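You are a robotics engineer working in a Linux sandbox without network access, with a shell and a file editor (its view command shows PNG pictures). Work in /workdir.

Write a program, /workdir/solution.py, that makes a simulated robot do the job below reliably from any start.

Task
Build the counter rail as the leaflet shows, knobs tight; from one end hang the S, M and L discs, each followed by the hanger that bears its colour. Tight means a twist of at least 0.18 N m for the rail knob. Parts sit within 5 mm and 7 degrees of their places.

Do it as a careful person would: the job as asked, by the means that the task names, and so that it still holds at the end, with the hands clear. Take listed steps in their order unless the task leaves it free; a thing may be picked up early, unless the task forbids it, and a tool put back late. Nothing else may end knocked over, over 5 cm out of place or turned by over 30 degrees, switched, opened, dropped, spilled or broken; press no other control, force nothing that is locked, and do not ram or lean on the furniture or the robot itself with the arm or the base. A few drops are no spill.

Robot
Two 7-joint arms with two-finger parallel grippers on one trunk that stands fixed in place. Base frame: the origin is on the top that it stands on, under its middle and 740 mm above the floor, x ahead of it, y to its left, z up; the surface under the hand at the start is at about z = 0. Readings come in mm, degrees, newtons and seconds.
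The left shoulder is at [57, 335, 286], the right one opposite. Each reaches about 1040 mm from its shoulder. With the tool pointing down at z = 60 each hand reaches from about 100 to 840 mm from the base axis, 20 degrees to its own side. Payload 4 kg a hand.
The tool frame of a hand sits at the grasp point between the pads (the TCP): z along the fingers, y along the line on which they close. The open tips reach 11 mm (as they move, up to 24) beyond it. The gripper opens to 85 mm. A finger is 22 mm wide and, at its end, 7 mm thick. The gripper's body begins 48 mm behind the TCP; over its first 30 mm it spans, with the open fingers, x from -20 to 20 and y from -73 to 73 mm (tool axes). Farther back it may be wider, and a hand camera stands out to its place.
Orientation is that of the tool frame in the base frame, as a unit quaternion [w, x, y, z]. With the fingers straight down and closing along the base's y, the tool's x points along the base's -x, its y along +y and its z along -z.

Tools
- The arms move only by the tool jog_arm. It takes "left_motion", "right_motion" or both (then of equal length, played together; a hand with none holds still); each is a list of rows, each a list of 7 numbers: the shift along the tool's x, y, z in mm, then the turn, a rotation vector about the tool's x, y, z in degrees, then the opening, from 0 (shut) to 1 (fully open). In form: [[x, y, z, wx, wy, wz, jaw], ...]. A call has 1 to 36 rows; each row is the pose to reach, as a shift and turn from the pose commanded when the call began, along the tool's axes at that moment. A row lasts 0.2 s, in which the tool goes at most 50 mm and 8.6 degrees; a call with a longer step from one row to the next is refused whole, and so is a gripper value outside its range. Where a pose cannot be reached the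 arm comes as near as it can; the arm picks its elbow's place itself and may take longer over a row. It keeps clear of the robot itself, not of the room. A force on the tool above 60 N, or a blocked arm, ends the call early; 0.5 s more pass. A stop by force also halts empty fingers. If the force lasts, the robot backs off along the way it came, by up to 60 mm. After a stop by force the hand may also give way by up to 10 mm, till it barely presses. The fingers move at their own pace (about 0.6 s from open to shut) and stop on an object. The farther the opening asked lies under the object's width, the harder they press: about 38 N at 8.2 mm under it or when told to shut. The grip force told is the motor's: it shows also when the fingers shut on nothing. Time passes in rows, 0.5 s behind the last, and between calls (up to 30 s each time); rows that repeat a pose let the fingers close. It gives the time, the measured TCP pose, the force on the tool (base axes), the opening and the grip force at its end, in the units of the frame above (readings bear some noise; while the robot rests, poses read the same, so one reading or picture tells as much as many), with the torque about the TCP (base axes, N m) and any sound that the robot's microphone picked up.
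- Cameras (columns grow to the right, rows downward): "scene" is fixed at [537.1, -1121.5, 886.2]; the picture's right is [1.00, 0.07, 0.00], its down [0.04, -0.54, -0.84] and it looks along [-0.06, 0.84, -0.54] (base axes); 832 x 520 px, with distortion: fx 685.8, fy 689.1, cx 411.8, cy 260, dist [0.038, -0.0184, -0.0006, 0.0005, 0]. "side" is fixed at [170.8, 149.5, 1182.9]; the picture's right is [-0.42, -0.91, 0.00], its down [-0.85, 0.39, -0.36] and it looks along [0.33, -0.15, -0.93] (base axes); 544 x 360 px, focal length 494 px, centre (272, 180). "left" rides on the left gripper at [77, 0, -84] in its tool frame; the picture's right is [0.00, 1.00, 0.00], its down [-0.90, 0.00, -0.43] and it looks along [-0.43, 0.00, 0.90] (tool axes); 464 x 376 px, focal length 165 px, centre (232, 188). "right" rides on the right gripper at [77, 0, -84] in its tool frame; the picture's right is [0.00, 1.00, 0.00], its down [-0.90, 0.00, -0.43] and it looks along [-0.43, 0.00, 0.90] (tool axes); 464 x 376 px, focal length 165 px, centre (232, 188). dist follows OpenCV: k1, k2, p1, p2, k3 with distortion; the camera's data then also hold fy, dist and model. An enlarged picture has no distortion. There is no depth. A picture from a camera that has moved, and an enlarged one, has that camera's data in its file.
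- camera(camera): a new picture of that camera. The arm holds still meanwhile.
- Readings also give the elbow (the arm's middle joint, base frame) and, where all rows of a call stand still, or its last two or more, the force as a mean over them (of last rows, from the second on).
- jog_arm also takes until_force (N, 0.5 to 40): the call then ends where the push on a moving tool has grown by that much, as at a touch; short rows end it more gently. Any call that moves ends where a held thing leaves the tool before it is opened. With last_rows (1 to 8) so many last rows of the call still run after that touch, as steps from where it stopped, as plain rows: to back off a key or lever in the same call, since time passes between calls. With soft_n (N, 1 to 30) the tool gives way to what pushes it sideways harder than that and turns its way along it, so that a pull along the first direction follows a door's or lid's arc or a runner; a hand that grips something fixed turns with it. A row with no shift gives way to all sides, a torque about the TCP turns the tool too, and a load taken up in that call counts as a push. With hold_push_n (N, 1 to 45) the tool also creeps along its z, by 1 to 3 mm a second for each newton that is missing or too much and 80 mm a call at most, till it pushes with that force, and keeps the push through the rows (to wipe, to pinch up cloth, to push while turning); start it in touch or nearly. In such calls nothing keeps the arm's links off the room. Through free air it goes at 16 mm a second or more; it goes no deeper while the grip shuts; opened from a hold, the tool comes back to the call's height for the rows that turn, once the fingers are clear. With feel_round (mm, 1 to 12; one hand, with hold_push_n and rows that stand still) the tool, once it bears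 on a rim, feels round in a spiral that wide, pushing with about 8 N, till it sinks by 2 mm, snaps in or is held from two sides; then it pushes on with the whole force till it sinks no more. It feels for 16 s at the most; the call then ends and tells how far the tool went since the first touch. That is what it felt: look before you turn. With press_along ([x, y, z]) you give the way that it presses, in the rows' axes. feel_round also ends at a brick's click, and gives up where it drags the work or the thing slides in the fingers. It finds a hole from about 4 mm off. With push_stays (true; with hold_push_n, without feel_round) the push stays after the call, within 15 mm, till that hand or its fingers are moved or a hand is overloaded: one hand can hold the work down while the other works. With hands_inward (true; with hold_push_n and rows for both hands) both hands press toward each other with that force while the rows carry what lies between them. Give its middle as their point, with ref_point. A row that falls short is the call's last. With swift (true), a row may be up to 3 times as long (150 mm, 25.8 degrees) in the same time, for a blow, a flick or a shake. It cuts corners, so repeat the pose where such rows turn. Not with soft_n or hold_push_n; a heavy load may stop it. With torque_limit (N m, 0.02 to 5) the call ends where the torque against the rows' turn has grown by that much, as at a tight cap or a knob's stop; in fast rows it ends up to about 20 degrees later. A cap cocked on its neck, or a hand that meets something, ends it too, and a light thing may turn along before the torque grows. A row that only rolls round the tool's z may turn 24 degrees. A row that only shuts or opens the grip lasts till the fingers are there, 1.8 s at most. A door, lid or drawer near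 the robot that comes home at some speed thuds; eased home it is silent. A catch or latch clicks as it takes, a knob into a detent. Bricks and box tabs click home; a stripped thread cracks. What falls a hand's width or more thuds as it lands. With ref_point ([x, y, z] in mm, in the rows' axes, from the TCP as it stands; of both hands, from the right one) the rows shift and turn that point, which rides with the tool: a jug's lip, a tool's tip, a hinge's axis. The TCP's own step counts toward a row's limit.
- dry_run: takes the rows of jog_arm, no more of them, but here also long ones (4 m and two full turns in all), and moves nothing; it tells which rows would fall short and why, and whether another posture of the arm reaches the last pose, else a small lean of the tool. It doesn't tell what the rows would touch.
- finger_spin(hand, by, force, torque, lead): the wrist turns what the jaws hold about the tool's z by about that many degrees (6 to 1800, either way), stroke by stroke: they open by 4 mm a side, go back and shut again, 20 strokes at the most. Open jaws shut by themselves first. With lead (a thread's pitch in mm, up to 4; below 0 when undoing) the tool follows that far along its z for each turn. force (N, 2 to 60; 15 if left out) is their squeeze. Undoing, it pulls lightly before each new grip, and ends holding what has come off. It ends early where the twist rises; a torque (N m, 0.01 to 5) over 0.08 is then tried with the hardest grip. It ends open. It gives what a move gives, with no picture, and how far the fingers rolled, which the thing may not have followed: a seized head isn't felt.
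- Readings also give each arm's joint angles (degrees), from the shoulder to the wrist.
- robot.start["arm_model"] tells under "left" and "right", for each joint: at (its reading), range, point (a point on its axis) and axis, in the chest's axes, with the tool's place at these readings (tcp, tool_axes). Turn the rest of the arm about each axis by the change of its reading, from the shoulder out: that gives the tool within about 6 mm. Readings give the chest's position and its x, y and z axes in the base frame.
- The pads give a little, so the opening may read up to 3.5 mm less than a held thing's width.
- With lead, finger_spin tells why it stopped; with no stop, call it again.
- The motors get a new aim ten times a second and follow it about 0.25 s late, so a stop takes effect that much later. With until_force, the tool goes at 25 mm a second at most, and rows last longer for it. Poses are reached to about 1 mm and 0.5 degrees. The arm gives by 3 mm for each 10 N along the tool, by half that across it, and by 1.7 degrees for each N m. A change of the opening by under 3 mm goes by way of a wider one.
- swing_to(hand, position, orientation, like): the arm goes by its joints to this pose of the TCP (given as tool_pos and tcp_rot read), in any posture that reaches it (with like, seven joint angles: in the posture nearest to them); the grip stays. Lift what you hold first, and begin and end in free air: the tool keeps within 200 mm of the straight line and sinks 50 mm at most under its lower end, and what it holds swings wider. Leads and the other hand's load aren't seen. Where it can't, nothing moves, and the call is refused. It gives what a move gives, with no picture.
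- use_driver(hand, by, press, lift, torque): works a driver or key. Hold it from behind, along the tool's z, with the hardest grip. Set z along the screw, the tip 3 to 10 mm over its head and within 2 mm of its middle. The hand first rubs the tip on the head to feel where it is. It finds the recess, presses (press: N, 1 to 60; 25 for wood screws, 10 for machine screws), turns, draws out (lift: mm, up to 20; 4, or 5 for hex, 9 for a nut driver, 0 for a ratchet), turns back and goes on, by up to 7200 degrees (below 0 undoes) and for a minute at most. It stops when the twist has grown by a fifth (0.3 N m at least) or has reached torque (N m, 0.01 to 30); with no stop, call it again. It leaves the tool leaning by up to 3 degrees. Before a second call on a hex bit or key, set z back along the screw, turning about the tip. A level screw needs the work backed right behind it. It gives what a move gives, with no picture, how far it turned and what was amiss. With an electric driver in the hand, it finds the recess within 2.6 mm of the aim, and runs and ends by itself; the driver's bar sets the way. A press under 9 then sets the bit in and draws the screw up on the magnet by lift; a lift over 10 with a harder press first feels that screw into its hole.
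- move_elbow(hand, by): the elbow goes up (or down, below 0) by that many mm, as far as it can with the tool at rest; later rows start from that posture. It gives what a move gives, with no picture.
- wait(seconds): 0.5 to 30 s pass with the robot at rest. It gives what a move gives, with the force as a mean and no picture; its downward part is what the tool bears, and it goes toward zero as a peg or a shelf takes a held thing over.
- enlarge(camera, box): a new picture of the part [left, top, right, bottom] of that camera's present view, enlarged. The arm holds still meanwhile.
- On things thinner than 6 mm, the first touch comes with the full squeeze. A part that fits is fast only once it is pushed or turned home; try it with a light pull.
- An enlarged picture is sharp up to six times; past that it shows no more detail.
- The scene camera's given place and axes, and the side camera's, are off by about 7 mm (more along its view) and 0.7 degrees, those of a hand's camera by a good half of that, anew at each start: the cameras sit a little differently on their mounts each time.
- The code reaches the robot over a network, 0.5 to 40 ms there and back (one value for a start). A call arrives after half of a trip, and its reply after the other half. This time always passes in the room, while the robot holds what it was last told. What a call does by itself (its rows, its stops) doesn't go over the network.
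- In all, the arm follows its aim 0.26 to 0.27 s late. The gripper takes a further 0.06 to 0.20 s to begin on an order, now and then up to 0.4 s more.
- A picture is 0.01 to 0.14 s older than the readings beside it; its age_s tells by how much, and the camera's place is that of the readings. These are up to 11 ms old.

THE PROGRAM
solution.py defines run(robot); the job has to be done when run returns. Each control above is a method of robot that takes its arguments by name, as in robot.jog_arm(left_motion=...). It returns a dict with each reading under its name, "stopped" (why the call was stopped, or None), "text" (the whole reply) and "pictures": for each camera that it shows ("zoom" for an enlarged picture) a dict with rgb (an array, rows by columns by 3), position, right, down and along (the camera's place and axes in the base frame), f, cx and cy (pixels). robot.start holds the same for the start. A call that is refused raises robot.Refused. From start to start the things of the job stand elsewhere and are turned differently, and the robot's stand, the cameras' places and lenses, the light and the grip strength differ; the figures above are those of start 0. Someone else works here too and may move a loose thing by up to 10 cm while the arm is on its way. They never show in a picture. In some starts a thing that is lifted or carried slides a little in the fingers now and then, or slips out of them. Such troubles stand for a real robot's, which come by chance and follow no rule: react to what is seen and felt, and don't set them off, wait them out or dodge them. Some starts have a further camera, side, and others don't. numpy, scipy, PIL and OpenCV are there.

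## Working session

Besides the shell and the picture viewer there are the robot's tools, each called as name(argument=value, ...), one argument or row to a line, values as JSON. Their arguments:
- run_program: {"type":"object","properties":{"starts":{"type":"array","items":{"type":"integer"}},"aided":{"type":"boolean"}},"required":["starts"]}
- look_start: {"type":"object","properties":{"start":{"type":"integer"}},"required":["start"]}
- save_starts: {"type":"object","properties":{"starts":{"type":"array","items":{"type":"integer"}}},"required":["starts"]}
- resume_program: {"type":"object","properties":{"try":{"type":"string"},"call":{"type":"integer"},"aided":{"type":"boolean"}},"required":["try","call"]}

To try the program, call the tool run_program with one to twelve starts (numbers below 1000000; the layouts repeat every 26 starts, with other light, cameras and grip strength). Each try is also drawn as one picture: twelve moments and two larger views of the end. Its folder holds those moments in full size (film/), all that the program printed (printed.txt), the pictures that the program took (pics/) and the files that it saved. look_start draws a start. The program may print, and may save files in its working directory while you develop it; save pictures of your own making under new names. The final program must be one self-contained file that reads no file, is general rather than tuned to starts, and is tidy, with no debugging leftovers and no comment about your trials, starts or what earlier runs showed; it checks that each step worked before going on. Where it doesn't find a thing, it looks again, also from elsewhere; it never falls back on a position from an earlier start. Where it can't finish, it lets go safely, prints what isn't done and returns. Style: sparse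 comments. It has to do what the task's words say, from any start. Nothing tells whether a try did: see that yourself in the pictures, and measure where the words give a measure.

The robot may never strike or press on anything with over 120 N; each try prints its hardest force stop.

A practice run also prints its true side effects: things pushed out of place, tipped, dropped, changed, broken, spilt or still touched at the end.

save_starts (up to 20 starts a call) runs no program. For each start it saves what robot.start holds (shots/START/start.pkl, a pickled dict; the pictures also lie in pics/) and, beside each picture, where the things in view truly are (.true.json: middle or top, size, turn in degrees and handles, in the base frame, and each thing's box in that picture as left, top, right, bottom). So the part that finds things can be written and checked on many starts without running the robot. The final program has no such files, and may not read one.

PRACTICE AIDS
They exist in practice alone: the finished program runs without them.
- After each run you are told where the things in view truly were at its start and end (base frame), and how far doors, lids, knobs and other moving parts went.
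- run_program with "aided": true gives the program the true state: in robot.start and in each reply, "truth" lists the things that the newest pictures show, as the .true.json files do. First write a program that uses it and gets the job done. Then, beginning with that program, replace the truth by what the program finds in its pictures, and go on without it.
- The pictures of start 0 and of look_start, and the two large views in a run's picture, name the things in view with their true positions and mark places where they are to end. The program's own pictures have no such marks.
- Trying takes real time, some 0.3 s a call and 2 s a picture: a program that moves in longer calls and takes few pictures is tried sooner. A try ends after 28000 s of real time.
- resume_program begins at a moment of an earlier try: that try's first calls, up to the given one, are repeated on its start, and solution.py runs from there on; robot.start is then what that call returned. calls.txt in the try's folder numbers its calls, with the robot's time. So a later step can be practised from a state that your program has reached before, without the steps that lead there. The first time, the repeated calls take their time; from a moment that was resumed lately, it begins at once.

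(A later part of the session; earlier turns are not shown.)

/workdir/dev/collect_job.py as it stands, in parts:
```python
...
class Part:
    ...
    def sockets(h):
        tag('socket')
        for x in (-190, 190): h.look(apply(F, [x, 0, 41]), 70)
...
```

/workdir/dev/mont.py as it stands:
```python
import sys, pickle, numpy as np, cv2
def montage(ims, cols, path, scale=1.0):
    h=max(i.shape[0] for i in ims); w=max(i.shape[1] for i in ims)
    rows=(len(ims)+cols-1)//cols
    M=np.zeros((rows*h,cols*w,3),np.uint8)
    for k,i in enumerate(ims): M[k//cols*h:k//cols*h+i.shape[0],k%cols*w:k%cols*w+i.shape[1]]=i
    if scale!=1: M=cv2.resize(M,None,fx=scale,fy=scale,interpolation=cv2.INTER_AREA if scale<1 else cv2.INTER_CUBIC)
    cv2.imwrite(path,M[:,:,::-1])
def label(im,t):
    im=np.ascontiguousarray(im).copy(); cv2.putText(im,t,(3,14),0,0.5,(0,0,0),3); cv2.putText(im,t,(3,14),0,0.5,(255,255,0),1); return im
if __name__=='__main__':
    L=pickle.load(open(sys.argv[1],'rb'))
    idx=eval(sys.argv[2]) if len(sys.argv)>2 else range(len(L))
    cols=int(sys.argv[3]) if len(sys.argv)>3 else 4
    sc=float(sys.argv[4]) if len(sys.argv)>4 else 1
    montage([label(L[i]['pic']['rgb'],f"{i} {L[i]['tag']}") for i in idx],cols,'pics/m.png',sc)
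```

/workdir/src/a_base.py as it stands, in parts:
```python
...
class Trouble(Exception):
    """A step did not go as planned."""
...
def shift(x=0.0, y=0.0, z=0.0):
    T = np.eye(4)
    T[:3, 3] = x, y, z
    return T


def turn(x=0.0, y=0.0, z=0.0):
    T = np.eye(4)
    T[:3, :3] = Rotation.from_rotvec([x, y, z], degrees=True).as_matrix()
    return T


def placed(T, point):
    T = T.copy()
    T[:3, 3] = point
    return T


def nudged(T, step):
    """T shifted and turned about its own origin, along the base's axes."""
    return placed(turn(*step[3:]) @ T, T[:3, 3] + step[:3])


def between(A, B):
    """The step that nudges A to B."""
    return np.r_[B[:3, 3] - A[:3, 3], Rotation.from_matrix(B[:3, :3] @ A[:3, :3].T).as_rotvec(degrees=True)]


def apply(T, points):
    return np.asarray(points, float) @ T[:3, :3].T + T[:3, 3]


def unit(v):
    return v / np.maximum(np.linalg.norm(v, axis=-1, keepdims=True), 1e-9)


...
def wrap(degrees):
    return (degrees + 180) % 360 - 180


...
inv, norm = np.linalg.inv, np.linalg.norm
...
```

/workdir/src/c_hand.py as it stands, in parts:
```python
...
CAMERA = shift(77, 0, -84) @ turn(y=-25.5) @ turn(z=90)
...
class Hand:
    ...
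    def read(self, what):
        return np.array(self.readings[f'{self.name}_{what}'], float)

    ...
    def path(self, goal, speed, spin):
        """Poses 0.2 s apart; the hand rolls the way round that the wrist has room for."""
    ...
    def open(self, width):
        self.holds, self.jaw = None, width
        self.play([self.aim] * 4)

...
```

```bash
cd /workdir; for s in 2 7 8 9 10 11; do echo "== $s"; grep -E '^!!!|TROUBLE' runs/020_start$s/printed.txt | grep -v ':placed.*-[456]\.' | cut -c1-200; done; tail -5 runs/020_start9/calls.txt; python3 dev/mont.py runs/020_start8/log.pkl "[10,99,100,101,102,145,147,151,152,153,154,156,181,182,186,193,194,195,196,197,199,200,203,204,-1]" 5 0.7
```

```text
== 2
!!! off ['green:placed'] [ 1.1  0.2 -3.7] 45.0 0
== 7
TROUBLE the part slipped in the fingers ['notched:lifted']
== 8
!!! off ['red:placed'] [ 1.5  0.7 -3.2] 45.0 0
== 9
!!! off ['green:lifted'] [ 0.  -0.7 -6. ] 45.0 0
!!! off ['small:above'] [ 0.5 -3.7  0.3] 45.0 31
TROUBLE the part slipped in the fingers ['large:lifted']
== 10
!!! off ['knob:near'] [50.3 40.7  0. ] 48.0 0
!!! off ['green:placed'] [ 0.4  0.3 -3.4] 45.0 0
== 11
TROUBLE left hand out of reach, approached as far as the arm can: row 2 (row 2: the arm would meet the other arm; short by 36.0 mm and 0.0 degrees) ['medium:far']
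506 512.9 s enlarge
507 513.0 s enlarge
508 513.0 s enlarge
509 515.4 s jog_arm
510 517.3 s jog_arm
```

View /workdir/pics/m.png

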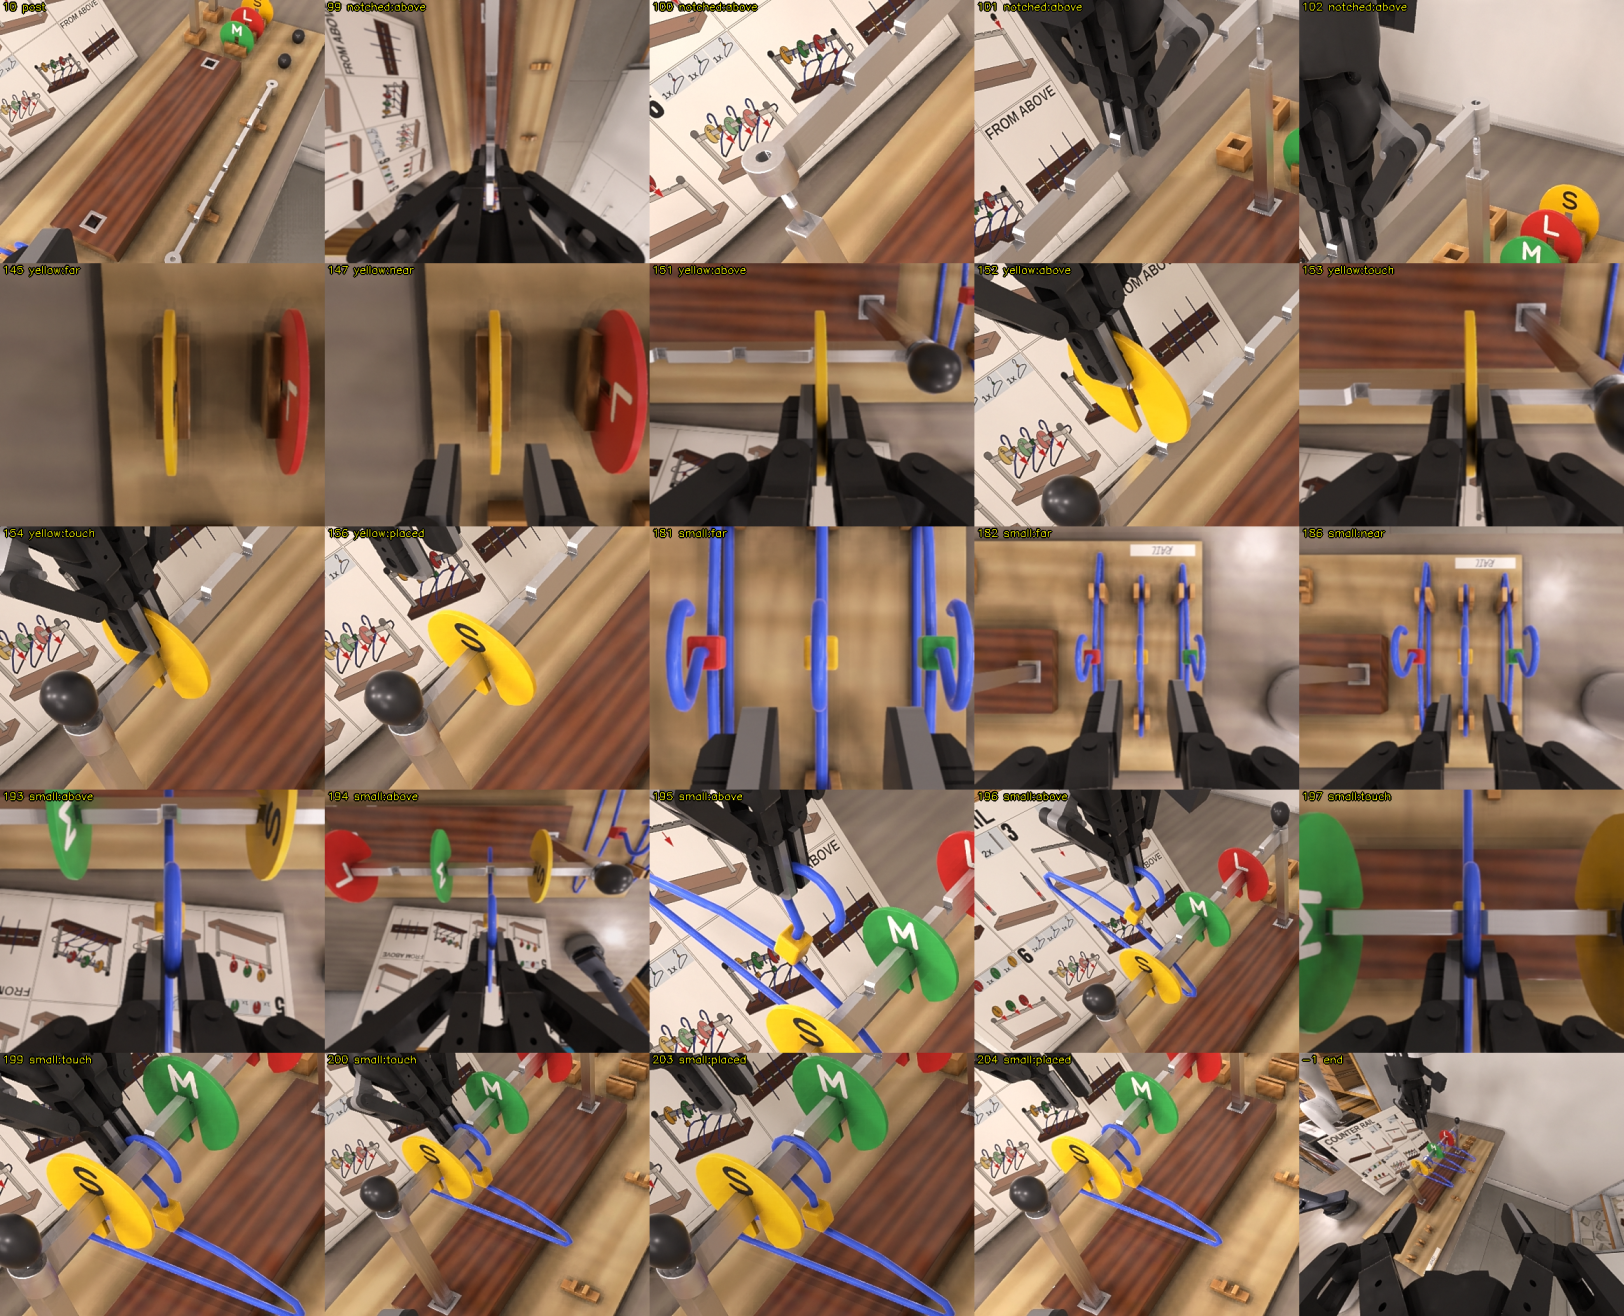

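```bash
cd /workdir && cat > dev/ink.py <<'E'
import pickle,numpy as np,cv2,sys
sys.path.insert(0,'dev'); from mont import montage,label
def ramp(x,a,b): return np.clip((x-a)/(b-a),0,1)
def inks(rgb):
    r,g,b=cv2.GaussianBlur(rgb.astype(np.float32),(0,0),0.7).transpose(2,0,1)+6
    top=np.percentile(r,80)
    return dict(blue=ramp(1-np.maximum(r,g)/b,.1,.35),green=ramp(1-np.maximum(r,b)/g,.1,.35),red=ramp(1-(2*g-b*0.5)/r/1.5,.55,.7)*ramp(b/g,.6,.8),
      yellow=ramp(1-b/g,.55,.72)*ramp(g/r,.58,.68),dark=ramp(-r/top,-.55,-.35),wood=ramp(1-g/r,.22,.36)*ramp(-g/np.percentile(g,80),-.8,-.65))
def paint(rgb):
    k=inks(rgb); o=np.zeros(rgb.shape)
    for n,c in dict(wood=(110,70,110),dark=(255,255,255),blue=(0,0,255),green=(0,255,0),yellow=(255,255,0),red=(255,0,0)).items(): o=o*(1-k[n][...,None])+k[n][...,None]*np.array(c)
    return o.astype(np.uint8)
ims=[]
for s in (2,7,8,9,10,11):
    L=pickle.load(open(f'runs/020_start{s}/log.pkl','rb'))
    for i in (14,22): ims+=[label(L[i]['pic']['rgb'],str(s)),paint(L[i]['pic']['rgb'])]
montage(ims,4,'pics/m.png',0.6)
E
python3 dev/ink.py
```

```text
(no output)
```

View /workdir/pics/m.png

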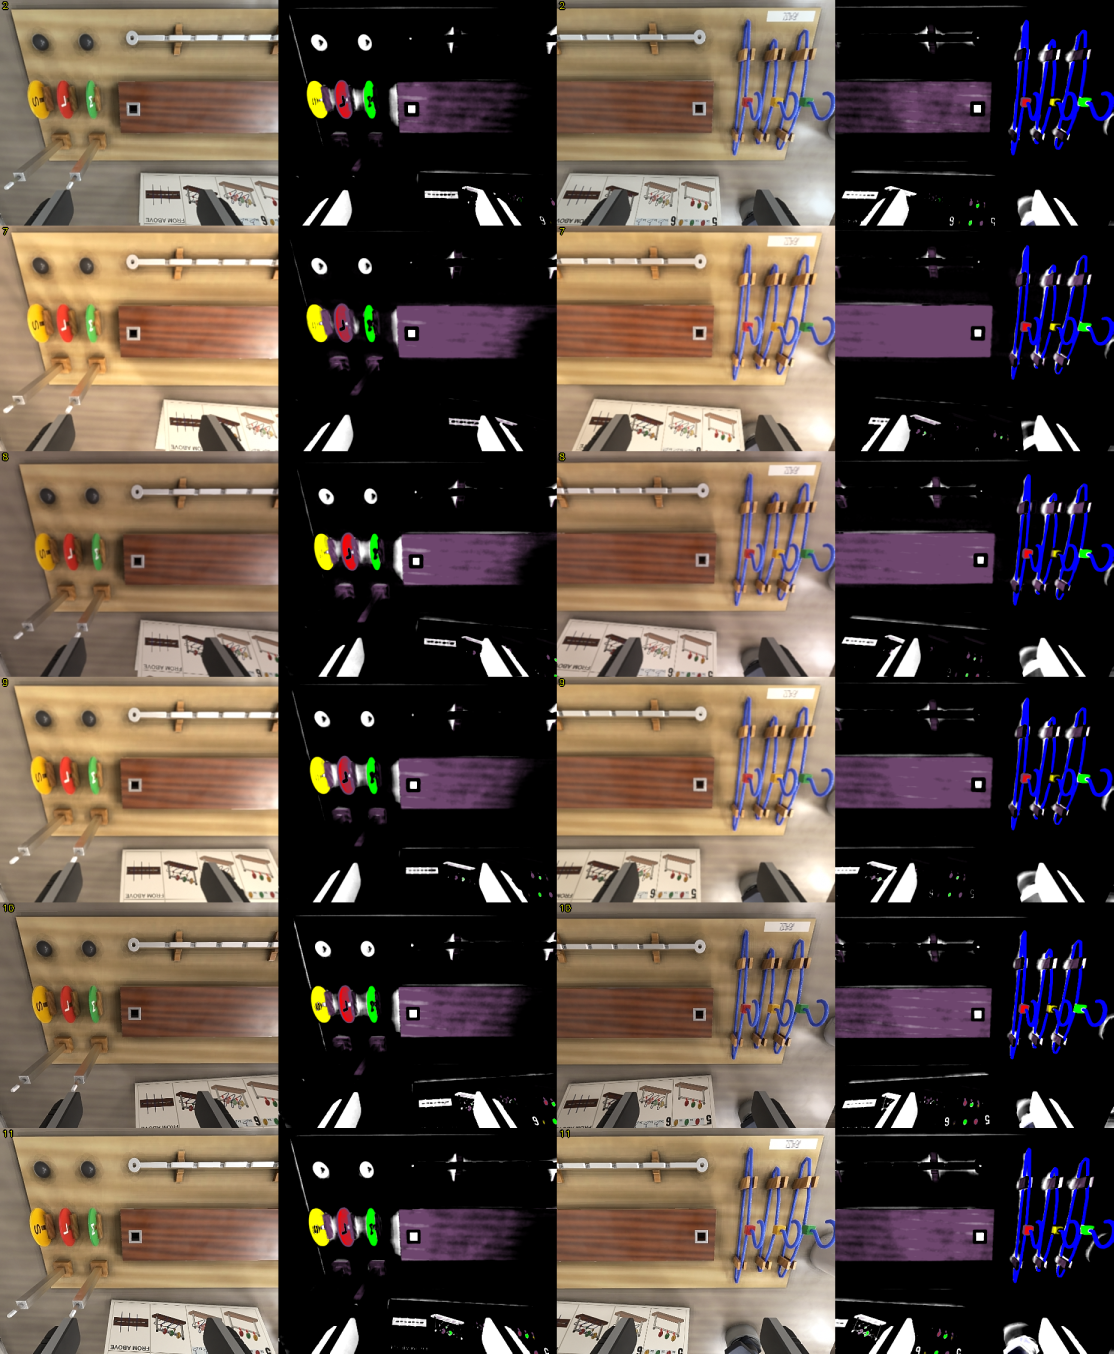

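```bash
cd /workdir && cat > dev/stat.py <<'E'
import pickle,numpy as np,cv2,sys
exec(open('src/a_base.py').read())
np.set_printoptions(suppress=True,precision=2,linewidth=200)
def proj(p,X):
    c=(X-p['position'])@np.array([p['right'],p['down'],p['along']]).T; return np.c_[p['cx']+p['f']*c[:,0]/c[:,2],p['cy']+p['f']*c[:,1]/c[:,2]]
def hsv(rgb): 
    h=cv2.cvtColor(cv2.GaussianBlur(rgb.astype(np.float32)/255,(0,0),.7),cv2.COLOR_RGB2HSV); h[...,0]=wrap(h[...,0]); return h
rng=np.random.default_rng(0)
for s in (2,7,8,9,10,11):
    L=pickle.load(open(f'runs/020_start{s}/log.pkl','rb')); F=L[0]['F']
    o=f'{s}: '
    for name,c,e,idx in (('red',(330,-40,62),(0,4,4),(14,18)),('yel',(385,-40,62),(0,4,4),(14,)),('grn',(275,-40,62),(0,4,4),(14,18)),('foot',(0,0,41),(160,40,0),(14,18,22)),('board',(0,-85,11),(200,10,0),(14,18,22)),('hold',(280,64,34),(10,1,0),(12,14)),('table',(340,200,0),(50,30,0),(12,)),('bar',(50,-130,39),(12,1,0),(14,18,22))):
        v=[]
        for i in idx:
            p=L[i]['pic']; uv=proj(p,apply(F,c+rng.uniform(-1,1,(100,3))*e)).astype(int); ok=(uv>=0).all(1)&(uv<[464,376]).all(1)
            v.append(hsv(p['rgb'])[uv[ok,1],uv[ok,0]])
        v=np.vstack(v); q=np.percentile(v,[10,90],axis=0)
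        o+=f"{name} h{q[0,0]:.0f}..{q[1,0]:.0f} s{q[0,1]:.2f}..{q[1,1]:.2f} v{np.median(v[:,2]):.2f}|"
    print(o)
E
python3 dev/stat.py; python3 - <<'E'
import sys,pickle; sys.path.insert(0,'/workdir/dev')
from mont import *
import os; os.chdir('/workdir')
montage([label(pickle.load(open(f'shots/{i}/start.pkl','rb'))['pictures']['right']['rgb'][:260],str(i)) for i in range(40)],8,'pics/m.png',0.42)
E
```

```text
2: red h6..7 s0.79..0.80 v0.75|yel h43..45 s0.94..0.96 v0.87|grn h119..129 s0.53..0.64 v0.71|foot h15..20 s0.30..0.54 v0.47|board h37..39 s0.36..0.41 v0.61|hold h31..32 s0.57..0.60 v0.56|table h34..40 s0.14..0.16 v0.53|bar h-174..178 s0.02..0.05 v0.83|
7: red h7..7 s0.82..0.82 v0.99|yel h50..50 s0.88..0.92 v1.00|grn h106..118 s0.57..0.60 v0.83|foot h18..20 s0.44..0.64 v0.61|board h32..34 s0.48..0.53 v0.74|hold h28..30 s0.64..0.67 v0.78|table h29..32 s0.32..0.33 v0.73|bar h30..58 s0.01..0.21 v0.94|
8: red h3..9 s0.70..0.80 v0.65|yel h40..43 s0.75..0.94 v0.81|grn h92..125 s0.47..0.61 v0.50|foot h14..17 s0.41..0.61 v0.46|board h30..31 s0.43..0.48 v0.59|hold h27..27 s0.61..0.64 v0.48|table h23..27 s0.25..0.27 v0.48|bar h0..22 s0.05..0.18 v0.76|
9: red h6..6 s0.81..0.82 v0.98|yel h49..49 s0.95..0.95 v1.00|grn h112..122 s0.53..0.60 v0.82|foot h18..20 s0.41..0.61 v0.56|board h33..35 s0.44..0.49 v0.70|hold h28..29 s0.61..0.65 v0.63|table h31..34 s0.26..0.28 v0.64|bar h32..65 s0.00..0.13 v0.93|
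10: red h5..6 s0.78..0.81 v0.73|yel h43..43 s0.91..0.95 v0.84|grn h112..125 s0.52..0.62 v0.60|foot h16..19 s0.39..0.59 v0.39|board h33..35 s0.41..0.46 v0.54|hold h30..32 s0.60..0.65 v0.36|table h28..33 s0.21..0.23 v0.49|bar h34..36 s0.43..0.46 v0.36|
11: red h6..6 s0.81..0.81 v0.85|yel h46..46 s0.95..0.96 v0.97|grn h119..127 s0.52..0.63 v0.69|foot h16..19 s0.33..0.57 v0.50|board h34..36 s0.39..0.44 v0.62|hold h29..30 s0.57..0.62 v0.57|table h30..35 s0.19..0.21 v0.56|bar h34..40 s0.02..0.12 v0.85|
```

View /workdir/pics/m.png

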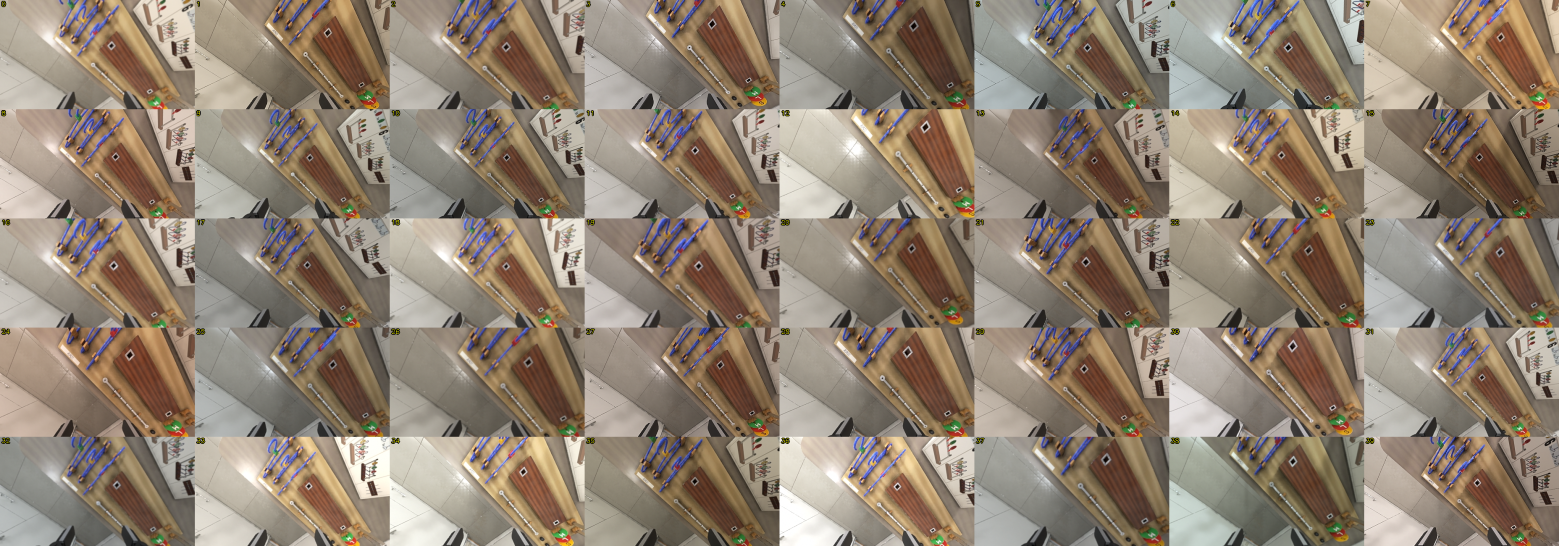

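```bash
cd /workdir && cat > src/b_shapes.py <<'E'


# Shapes

def skin(rings, hollow=False):
    """Samples the edges of a surface given as rings of points: (point, two facet normals, length) per row."""
    rings = np.asarray(rings, float)
    ahead = np.roll(rings, -1, 1)
    facets = unit(np.cross(ahead[:-1] - rings[1:], ahead[1:] - rings[:-1])) * (-1 if hollow else 1)
    middles = rings.mean(1)
    caps = [np.broadcast_to(unit(middles[a] - middles[b]), rings[:1].shape) for a, b in ((0, 1), (-1, -2))]
    capped = np.concatenate([caps[0], facets, caps[1]])
    edges = [(rings, ahead, capped[:-1], capped[1:]), (rings[:-1], rings[1:], np.roll(facets, 1, 1), facets)]
    a, b, n1, n2 = (np.vstack([edge[k].reshape(-1, 3) for edge in edges]) for k in range(4))
    length = norm(b - a, axis=1)
    counts = np.maximum(np.ceil(length / np.clip(length / 25, 2.5, 15)), 1).astype(int)
    row = np.repeat(np.arange(len(a)), counts)
    t = np.concatenate([(np.arange(n) + 0.5) / n for n in counts])[:, None]
    return np.c_[a[row] + (b - a)[row] * t, n1[row], n2[row], (length / counts)[row]]


def prism(outline, low, high, frame=np.eye(4), hollow=False):
    return skin([apply(frame, [(x, y, z) for x, y in outline]) for z in (low, high)], hollow)


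def arc(radius, first=0, last=345, count=24):
    a = np.radians(np.linspace(first, last, count))
    return radius * np.c_[np.cos(a), np.sin(a)]


def oblong(x, y):
    return [(x, y), (-x, y), (-x, -y), (x, -y)]


def lathe(profile):
    return skin([[(x, y, z) for x, y in arc(radius, 0, 350, 36)] for radius, z in profile])


def dense(line, step=5):
    line = np.asarray(line, float)
    return np.vstack([np.linspace(a, b, int(np.ceil(norm(b - a) / step)), endpoint=False) for a, b in zip(line, line[1:])] + [line[-1:]])


def wire(line, radius=3):
    along = unit(np.gradient(line, axis=0))
    across = np.cross(along, [1, 0, 0])
    return skin([p + np.outer(arc(radius, 0, 330, 12)[:, 0], [1, 0, 0]) + np.outer(arc(radius, 0, 330, 12)[:, 1], a) for p, a in zip(line, across)])


def grid(*axes):
    return np.array(list(itertools.product(*axes)), float)


FACING_X = turn(z=90) @ turn(x=90)
SOCKETS, NOTCHES = (-190, 190), (-125, -75, -25, 25, 75, 125)


class Shape:
    """`skins` are (ink, edges), fitted to pictures. `marks` are (ink, points, weight), for the search.
    `close_ups` are (point, size in mm) that are worth a picture."""

    def __init__(self, skins, marks, close_ups):
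        self.skins, self.marks, self.close_ups = skins, marks, close_ups
        points = np.vstack([edges[:, :3] for _, edges in skins])
        self.points = points[np.unique(np.round(points / 3), axis=0, return_index=True)[1]]


def foot_shape():
    frames = [prism(oblong(half, half), 40.9, 41, shift(x), hollow) for x in SOCKETS for half, hollow in ((14.1, False), (9.1, True))]
    rim = np.vstack([grid(range(-200, 201, 25), (-67, 67), [41]), grid((-230, 230), (-40, 0, 40), [41])])
    return Shape([('bright', np.vstack(frames))],
                 [('wood', grid(range(-210, 211, 30), (-45, -22, 22, 45), [41]), 1), ('wood', rim, -1)],
                 [((x, 0, 41), 80) for x in SOCKETS])


def upright_shape():
    body = np.vstack([prism(oblong(8, 8), -180, 0), prism(arc(3), 0, 31)])
    body[:, 9] *= np.where(body[:, 2] > -1, 4, 1)
    return Shape([('any', body)], [('metal', grid([0], [0], range(-175, 31, 10)), 1)], [((0, 0, 8), 70), ((0, 0, -120), 170)])


def bar_shape():
    top = [(x + dx, z) for x in NOTCHES[::-1] for dx, z in ((6.5, 10), (4, 7.5), (4, 3), (-4, 3), (-4, 7.5), (-6.5, 10))]
    pieces = [prism([(-180, -10), (180, -10), (180, 10), *top, (-180, 10)], -4, 4, turn(x=90))]
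    pieces += [prism(arc(11), -10, 10, shift(x)) for x in SOCKETS] + [prism(arc(3.9), 9.9, 10, shift(x), True) for x in SOCKETS]
    body = np.vstack(pieces)
    body[:, 9] *= np.where(body[:, 9] < 5, 2, 0.5)
    marks = np.vstack([grid(range(-180, 181, 10), [0], [8]), grid((-197, -190, 190, 197), (-7, 7), [8])])
    return Shape([('any', body)], [('metal', marks, 1)], [((-150, 0, 5), 140), ((0, 0, 5), 170), ((150, 0, 5), 140)])


def knob_shape():
    profile = [(8.5, -14), (10.9, -11.6), (12.5, -9), (13.5, -5.5), (14, -2), (13.9, 2.5), (12.5, 6.8), (10, 10.5), (7.2, 12.7), (4, 14)]
    ring = np.c_[arc(24, 0, 315, 8), np.zeros(8)]
    return Shape([('dark', lathe(profile))], [('dark', grid((-7, 7), (-7, 7), (-5, 5)), 1), ('dark', ring, -1)], [((0, 0, 0), 60)])


def disc_shape(colour):
    outline = [*arc(38, -78, 258, 56), (-4.5, -30), (-4.5, 6), (4.5, 6), (4.5, -30)]
    face = np.vstack([arc(33, -60, 240, 16), arc(20, -45, 225, 8)])
    return Shape([(colour, prism(outline, -2, 2, FACING_X))], [(colour, np.c_[np.zeros(24), face], 1)], [((0, 0, 0), 125)])


def hanger_shape(colour, span):
    half = [(0, -65.5), (0.45 * span, -75.5), (span - 5, -102.5), (span, -113.5), (span - 7, -124.5), (0, -124.5)]
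    loop = half + [(-y, z) for y, z in half[-2::-1]]
    lines = [dense([(0, y, z) for y, z in line], step) for line, step in ((loop, 8), ([(0, -42), (0, -30.5), *arc(20, -30, 205, 20)], 4))]
    return Shape([('blue', np.vstack([wire(line) for line in lines])), (colour, prism(oblong(8, 8), -62.5, -42.5))],
                 [('blue', np.vstack(lines)[::2], 1), (colour, grid((-4, 4), (-4, 4), (-57, -48)), 0.4)],
                 [((0, 0, -20), 120), ((0, 0, -65), 320)])


FOOT, UPRIGHT, BAR, KNOB = foot_shape(), upright_shape(), bar_shape(), knob_shape()


def fingertips(width):
    return np.interp(width, [0, 28, 52, 70, 85], [24, 23.5, 21, 17, 11])


def gripper(width):
    """Boxes (low corner, high corner) that hold the hand, in the tool frame."""
    gap, tip = width / 2, fingertips(width)
    finger = [((-11, gap, tip - 38), (11, gap + 7.5, tip)), ((-13, gap + 6, tip - 38), (13, gap + 15, tip - 18)),
              ((-18, gap * 0.8 + 2, tip - 56), (18, gap * 0.8 + 38, tip - 38)), ((-19, gap * 0.4 + 4, -55), (19, gap * 0.4 + 56, tip - 56))]
    finger += [((a[0], -b[1], a[2]), (b[0], -a[1], b[2])) for a, b in finger]
    return np.array(finger + [((-20, -68, -80), (20, 68, -50)), ((-42, -46, -330), (42, 46, -80)), ((42, -24, -135), (98, 24, -88))])
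E
cat > src/b_sight.py <<'E'


# Sight

def ramp(value, zero, one):
    return np.clip((value - zero) / (one - zero), 0, 1)


def sample(image, pixels):
    flat = np.clip(pixels - 0.5, -5, 5000).astype(np.float32)
    return cv2.remap(image, flat[..., 0], flat[..., 1], cv2.INTER_LINEAR, borderMode=cv2.BORDER_REPLICATE)


class View:
    """A picture with its camera, and with the hands as they stood."""

    def __init__(self, picture, hands, owner=None):
        self.f, self.centre = picture['f'], np.array([picture['cx'], picture['cy']])
        self.rgb = cv2.GaussianBlur(picture['rgb'].astype(np.float32), (0, 0), 0.7) * (owner.balance if owner else 1) + 4
        self.rgb = self.rgb.astype(np.float32)
        self.owner, self.cache = owner, {}
        self.given = shift(*picture['position'])
        self.given[:3, :3] = Rotation.from_matrix(np.c_[picture['right'], picture['down'], picture['along']]).as_matrix()
        if owner:
            self.given = placed(self.given @ inv(CAMERA), owner.read('tool_pos')) @ CAMERA
        self.blockers = [(inv(hand.pose()), gripper(hand.read('gripper_width'))[:-1 if hand is owner else None]) for hand in hands]

    def frame(self):
        return self.given @ self.owner.mount if self.owner else self.given

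    def project(self, points):
        local = apply(inv(self.frame()), points)
        return self.centre + self.f * local[..., :2] / np.maximum(local[..., 2:], 1)

    def sees(self, points):
        pixels = self.project(points)
        seen = ((pixels > 3) & (pixels < np.array(self.rgb.shape[1::-1]) - 3)).all(-1)
        for to_tool, boxes in self.blockers:
            eye = apply(to_tool, self.frame()[:3, 3])
            ray = apply(to_tool, points[seen]) - eye + 1e-6
            t = (boxes[:, :, None] - eye) / ray
            enter, leave = t.min(1).max(-1), t.max(1).min(-1)
            seen[seen] = ~((enter < leave) & (leave > 0) & (enter < 1 - 4 / norm(ray, axis=1))).any(0)
        return seen

    def ink(self, name):
        """How much each pixel looks like that material, from 0 to 1."""
        if name not in self.cache:
            r, g, b = self.rgb.transpose(2, 0, 1)
            hue, saturation, _ = cv2.cvtColor(self.rgb / 255, cv2.COLOR_RGB2HSV).transpose(2, 0, 1)
            hue, light = wrap(hue), np.log(self.rgb.min(2))
            self.cache[name] = {
                'blue': lambda: ramp(1 - np.maximum(r, g) / b, 0.08, 0.4),
                'green': lambda: ramp(1 - np.maximum(r, b) / g, 0.06, 0.4),
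                'red': lambda: ramp(saturation, 0.5, 0.7) * ramp(abs(hue), 14, 8),
                'yellow': lambda: ramp(saturation, 0.55, 0.8) * ramp(abs(hue - 50), 20, 12),
                'wood': lambda: ramp(saturation, 0.15, 0.3) * ramp(abs(hue - 13), 17, 10),
                'dark': lambda: ramp(self.rgb.max(2) / np.percentile(self.rgb.max(2), 85), 0.7, 0.35) * ramp(r - b, 55, 25),
                'bright': lambda: light * 1.3,
                'metal': lambda: ramp(cv2.morphologyEx(light, cv2.MORPH_TOPHAT, np.ones((31, 31), np.uint8)), 0.15, 0.45) * ramp(saturation, 0.3, 0.15),
            }[name]().astype(np.float32)
        return self.cache[name]

    def slope(self, name):
        """The ink's gradient; for 'any', that of whichever of brightness and warmth changes most."""
        if ('slope', name) not in self.cache:
            light = np.log(self.rgb + 10)
            layers = [light[..., 0] * 5, light[..., 2] * 5, (light[..., 0] - light[..., 2]) * 9] if name == 'any' else [self.ink(name)]
            slopes = np.array([np.stack(np.gradient(cv2.GaussianBlur(layer, (0, 0), 0.8))[::-1], -1) for layer in layers])
            self.cache['slope', name] = np.take_along_axis(slopes, norm(slopes, axis=-1).argmax(0)[None, ..., None], 0)[0]
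        return self.cache['slope', name]

    def match(self, shape, pose, reach):
        """Pairs the shape's outline with edges up to `reach` mm away. Rows: point, outward way, offset, pixel size,
        edge strength, length."""
        eye, rows = apply(inv(pose), self.frame()[:3, 3]), [np.zeros((0, 10))]
        for ink, edges in shape.skins:
            sight = eye - edges[:, :3]
            front1, front2 = (edges[:, 3:6] * sight).sum(1), (edges[:, 6:9] * sight).sum(1)
            keep = front1 * front2 < 0
            if ink == 'any':
                keep |= (front1 > 0) & (front2 > 0) & ((edges[:, 3:6] * edges[:, 6:9]).sum(1) < 0.8)
            keep[keep] = self.sees(apply(pose, edges[keep, :3]))
            if not keep.any():
                continue
            edges, sight, front1, front2 = edges[keep], sight[keep], front1[keep, None], front2[keep, None]
            points = apply(pose, edges[:, :3])
            outward = unit((edges[:, 3:6] * front2 - edges[:, 6:9] * front1) * np.sign(front2 - front1)) @ pose[:3, :3].T
            pixels = self.project(points)
            step = self.project(points + 0.1 * outward) - pixels
            size, way = 0.1 / np.maximum(norm(step, axis=1), 1e-3), unit(step)
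            span = reach + 1.5 * size[:, None]
            offsets = np.linspace(-1, 1, int(np.clip(2.5 * np.median(span / size[:, None]), 9, 90))) * span
            slope = sample(self.slope(ink), pixels[:, None] + (offsets / size[:, None])[..., None] * way[:, None])
            across = -(slope * way[:, None]).sum(-1)
            aslant = abs(slope[..., 0] * way[:, None, 1] - slope[..., 1] * way[:, None, 0])
            strength = np.maximum((abs(across) if ink == 'any' else across) - 0.7 * aslant, 0)
            before, here, after = strength[:, :-2], strength[:, 1:-1], strength[:, 2:]
            peaks = (here >= before) * (here > after) * here / (here + 0.05)
            best = np.arange(len(points)), (peaks * np.exp(-(offsets[:, 1:-1] / span) ** 2)).argmax(1)
            fraction = (after - before)[best] / np.maximum(2 * (2 * here - before - after)[best], 1e-6)
            offset = offsets[:, 1:-1][best] + np.clip(fraction, -0.5, 0.5) * (offsets[:, 1] - offsets[:, 0])
            length = edges[:, 9] * norm(np.cross(unit(np.cross(edges[:, 3:6], edges[:, 6:9])), unit(sight)), axis=1)
            rows.append(np.c_[points, outward, offset, size, peaks[best], length])
        return np.vstack(rows)


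def equations(rows, origin):
    """What matched edges say about a step of the shape: (Jacobian, offsets, weights)."""
    jacobian = np.c_[rows[:, 3:6], np.radians(np.cross(rows[:, :3] - origin, rows[:, 3:6]))]
    return jacobian, rows[:, 6], rows[:, 8] ** 2 * rows[:, 9] / (0.3 + rows[:, 7]) ** 2 / 10


def solve(jacobian, offsets, weights, slack, spread, pull=0):
    """Robust least squares; `spread` is how far each unknown is expected to stray, `pull` where to."""
    step, stiffness = np.zeros(jacobian.shape[1]), 1 / np.asarray(spread, float) ** 2
    for _ in range(3):
        w = weights / (1 + ((offsets - jacobian @ step) / slack) ** 2)
        step = np.linalg.solve((jacobian.T * w) @ jacobian + np.diag(stiffness), jacobian.T @ (w * offsets) + stiffness * pull)
    return step


def support(shape, pose, views):
    """The share of the visible outline that lies on edges."""
    rows = np.vstack([view.match(shape, pose, 0.8) for view in views])
    weights = rows[:, 9] / (0.3 + rows[:, 7])
    return (weights * rows[:, 8] * np.exp(-(rows[:, 6] / (0.45 + 0.8 * rows[:, 7])) ** 2)).sum() / (weights.sum() + 8)


def refine(shape, pose, views, spread, reaches=(5, 4, 3, 2, 1.3, 0.8)):
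    guess = pose
    for reach in reaches:
        rows = np.vstack([view.match(shape, pose, reach) for view in views])
        pose = nudged(pose, solve(*equations(rows, pose[:3, 3]), reach / 2.5 + 0.4 * rows[:, 7], spread, between(pose, guess)))
    return pose


def fit(shape, guesses, views, spread):
    """The best pose near any of the guesses, with its support. The first guess has the benefit of the doubt."""
    poses = [refine(shape, guess, views, spread) for guess in guesses]
    scores = np.array([support(shape, pose, views) for pose in poses])
    best = np.argmax(scores * np.r_[1.06, np.ones(len(poses) - 1)])
    return poses[best], scores[best]


def calibrate(hands, foot, views):
    """Finds the foot and how the hand cameras sit on their mounts, from views of the sockets."""
    poses = [fit(FOOT, [shift(x, y) @ foot for x, y, _ in grid((0, -14, -7, 7, 14), (0, -14, -7, 7, 14), [0])],
                 [view], (30, 30, 0.1, 0.01, 0.01, 0.01)) for view in views]
    views, poses = zip(*[(view, pose) for view, (pose, score) in zip(views, poses) if score > 0.4] or [((), ())])
    if any(sum(getattr(view, 'owner', None) is hand for view in views) < 4 for hand in hands):
        raise Trouble('the sockets were not seen often enough')
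    seen_as = [inv(view.frame()) @ pose for view, pose in zip(views, poses)]
    for reach in (8, 6, 4, 2, 1.3, 0.8, 0.8):
        blocks = []
        for view, relative in zip(views, seen_as):
            pose = view.frame() @ relative if reach > 3 else foot
            rows = view.match(FOOT, pose, min(reach, 2))
            points = apply(foot @ inv(pose), rows[:, :3])
            rows[:, 6] += ((rows[:, :3] - points) * rows[:, 3:6]).sum(1)
            jacobian, offsets, weights = equations(rows, foot[:3, 3])
            by_camera = -equations(rows, view.frame()[:3, 3])[0] @ np.kron(np.eye(2), view.frame()[:3, :3])
            blocks.append(np.c_[jacobian, *(by_camera * (view.owner is hand) for hand in hands), offsets, weights])
        system = np.vstack(blocks)
        pull = np.concatenate([np.zeros(6)] + [between(hand.mount, np.eye(4)) for hand in hands])
        step = solve(system[:, :-2], *system[:, -2:].T, reach if reach > 3 else reach / 2,
                     [30, 30, 5, 1e-4, 1e-4, 5] + [4, 4, 4, 0.6, 0.6, 0.6] * len(hands), pull)
        foot = nudged(foot, step[:6])
        for hand, own in zip(hands, step[6:].reshape(-1, 6)):
            hand.mount = hand.mount @ shift(*own[:3]) @ turn(*own[3:])
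    if support(FOOT, foot, views) < 0.55:
        raise Trouble('the views of the sockets do not agree')
    return foot
E
cat > dev/off.py <<'E'
import pickle, sys, time
sys.path.insert(0,'/workdir/dev')
from mont import montage,label
for _f in ('a_base','b_shapes','b_sight','c_hand'): exec(compile(open(f'/workdir/src/{_f}.py').read(),_f,'exec'))
np.set_printoptions(suppress=True,precision=2,linewidth=220)
class Fake:
    def __init__(s,name): s.name=name; s.mount=np.eye(4); s.balance=np.ones(3); s.T=shift(0,0,3000); s.w=85.
    def pose(s): return s.T
    def read(s,k): return s.T[:3,3] if k=='tool_pos' else s.w
def grey(picture):
    patch=picture['rgb'][325:372,195:270].reshape(-1,3).mean(0); return patch.mean()/patch
def load(path):
    L=pickle.load(open(path+'/log.pkl','rb')); H={n:Fake(n) for n in('left','right')}
    for n in H: H[n].balance=grey(L[0]['start'][n])
    for e in L[1:]:
        h=H[e['hand']]; h.T=e['tool']; h.w=e['jaw']; e['view']=View(e['pic'],list(H.values()),h)
    return L,H,L[0]['F']
def draw(view,items,text='',reach=0.8):
    im=np.clip(view.rgb,0,255).astype(np.uint8).copy()
    for shape,pose in items:
        r=view.match(shape,pose,reach)
        for (u,v),q in zip(view.project(r[:,:3]),r):
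            good=q[8]*np.exp(-(q[6]/(0.45+0.8*q[7]))**2)>.4
            cv2.circle(im,(int(u*16-8),int(v*16-8)),16,(0,255,255) if good else (255,0,255),-1,cv2.LINE_AA,4)
    return label(im,text)
def cal(path):
    import os
    L,H,F=load(path)
    if os.path.exists(path+'/cal.pkl'):
        F2,H['left'].mount,H['right'].mount=pickle.load(open(path+'/cal.pkl','rb')); return L,H,F2
    t=time.time(); V=[e['view'] for e in L[1:] if e['tag']=='socket']
    F2=calibrate(list(H.values()),shift(4,-5,0)@F@turn(z=.7),V)
    print(path,between(F,F2),between(np.eye(4),H['left'].mount),between(np.eye(4),H['right'].mount),round(support(FOOT,F2,V),2),round(time.time()-t,1),H['left'].balance,H['right'].balance)
    pickle.dump((F2,H['left'].mount,H['right'].mount),open(path+'/cal.pkl','wb'))
    return L,H,F2
RUNS=['runs/019_start0']+[f'runs/020_start{s}' for s in (2,7,8,9,10,11)]
E
python3 - <<'E'
exec(open('/workdir/dev/off.py').read())
for r in RUNS: cal(r)
E
```

```text
runs/019_start0 [-0.09 -0.07 -0.09 -0.    0.   -0.01] [-2.63  5.01 -0.53 -0.04 -0.39 -0.23] [-2.72 -0.42 -2.43 -0.29 -0.07  0.56] 0.78 4.2 [0.98 0.99 1.03] [0.95 1.   1.06]
runs/020_start2 [ 0.03  0.66  0.73  0.   -0.    0.07] [ 2.37  0.14  1.13 -0.03  0.11  0.13] [ 1.4   1.58  5.35  0.13  0.17 -0.07] 0.77 4.2 [1.02 0.99 0.99] [0.96 1.   1.04]
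runs/020_start7 [ 0.09  0.19  0.32  0.   -0.   -0.01] [ 1.79  0.19  1.83 -0.19 -0.1  -0.23] [-2.12 -0.19  1.34  0.11  0.04  0.24] 0.71 4.2 [0.9  1.   1.13] [0.89 1.   1.14]
runs/020_start8 [ 0.16  0.34 -0.02  0.   -0.   -0.02] [-2.82  0.5  -6.24 -0.13 -0.25  0.06] [ 2.46  2.63  4.    0.06  0.06 -0.1 ] 0.74 4.2 [0.93 1.03 1.05] [0.92 1.02 1.07]
runs/020_start9 [ 0.3   0.5   0.36  0.   -0.    0.02] [-2.14  1.32 -3.76 -0.4   0.25  0.09] [ 0.45  2.48 -7.4  -0.14  0.02 -0.45] 0.73 4.2 [0.94 0.99 1.08] [0.98 0.99 1.03]
runs/020_start10 [-0.03  0.44 -0.28 -0.    0.   -0.02] [-0.01 -1.55 -9.8   0.14  0.18  0.33] [-3.31  3.82  1.08  0.21 -0.24  0.11] 0.83 4.2 [0.96 1.01 1.04] [1. 1. 1.]
runs/020_start11 [-0.93  0.32  0.38 -0.    0.    0.01] [-1.31 -0.69  1.98 -0.44 -0.02  0.04] [ 1.88  2.26 -4.49 -0.12 -0.26  0.12] 0.8 4.2 [0.98 1.   1.02] [0.96 1.01 1.03]
```

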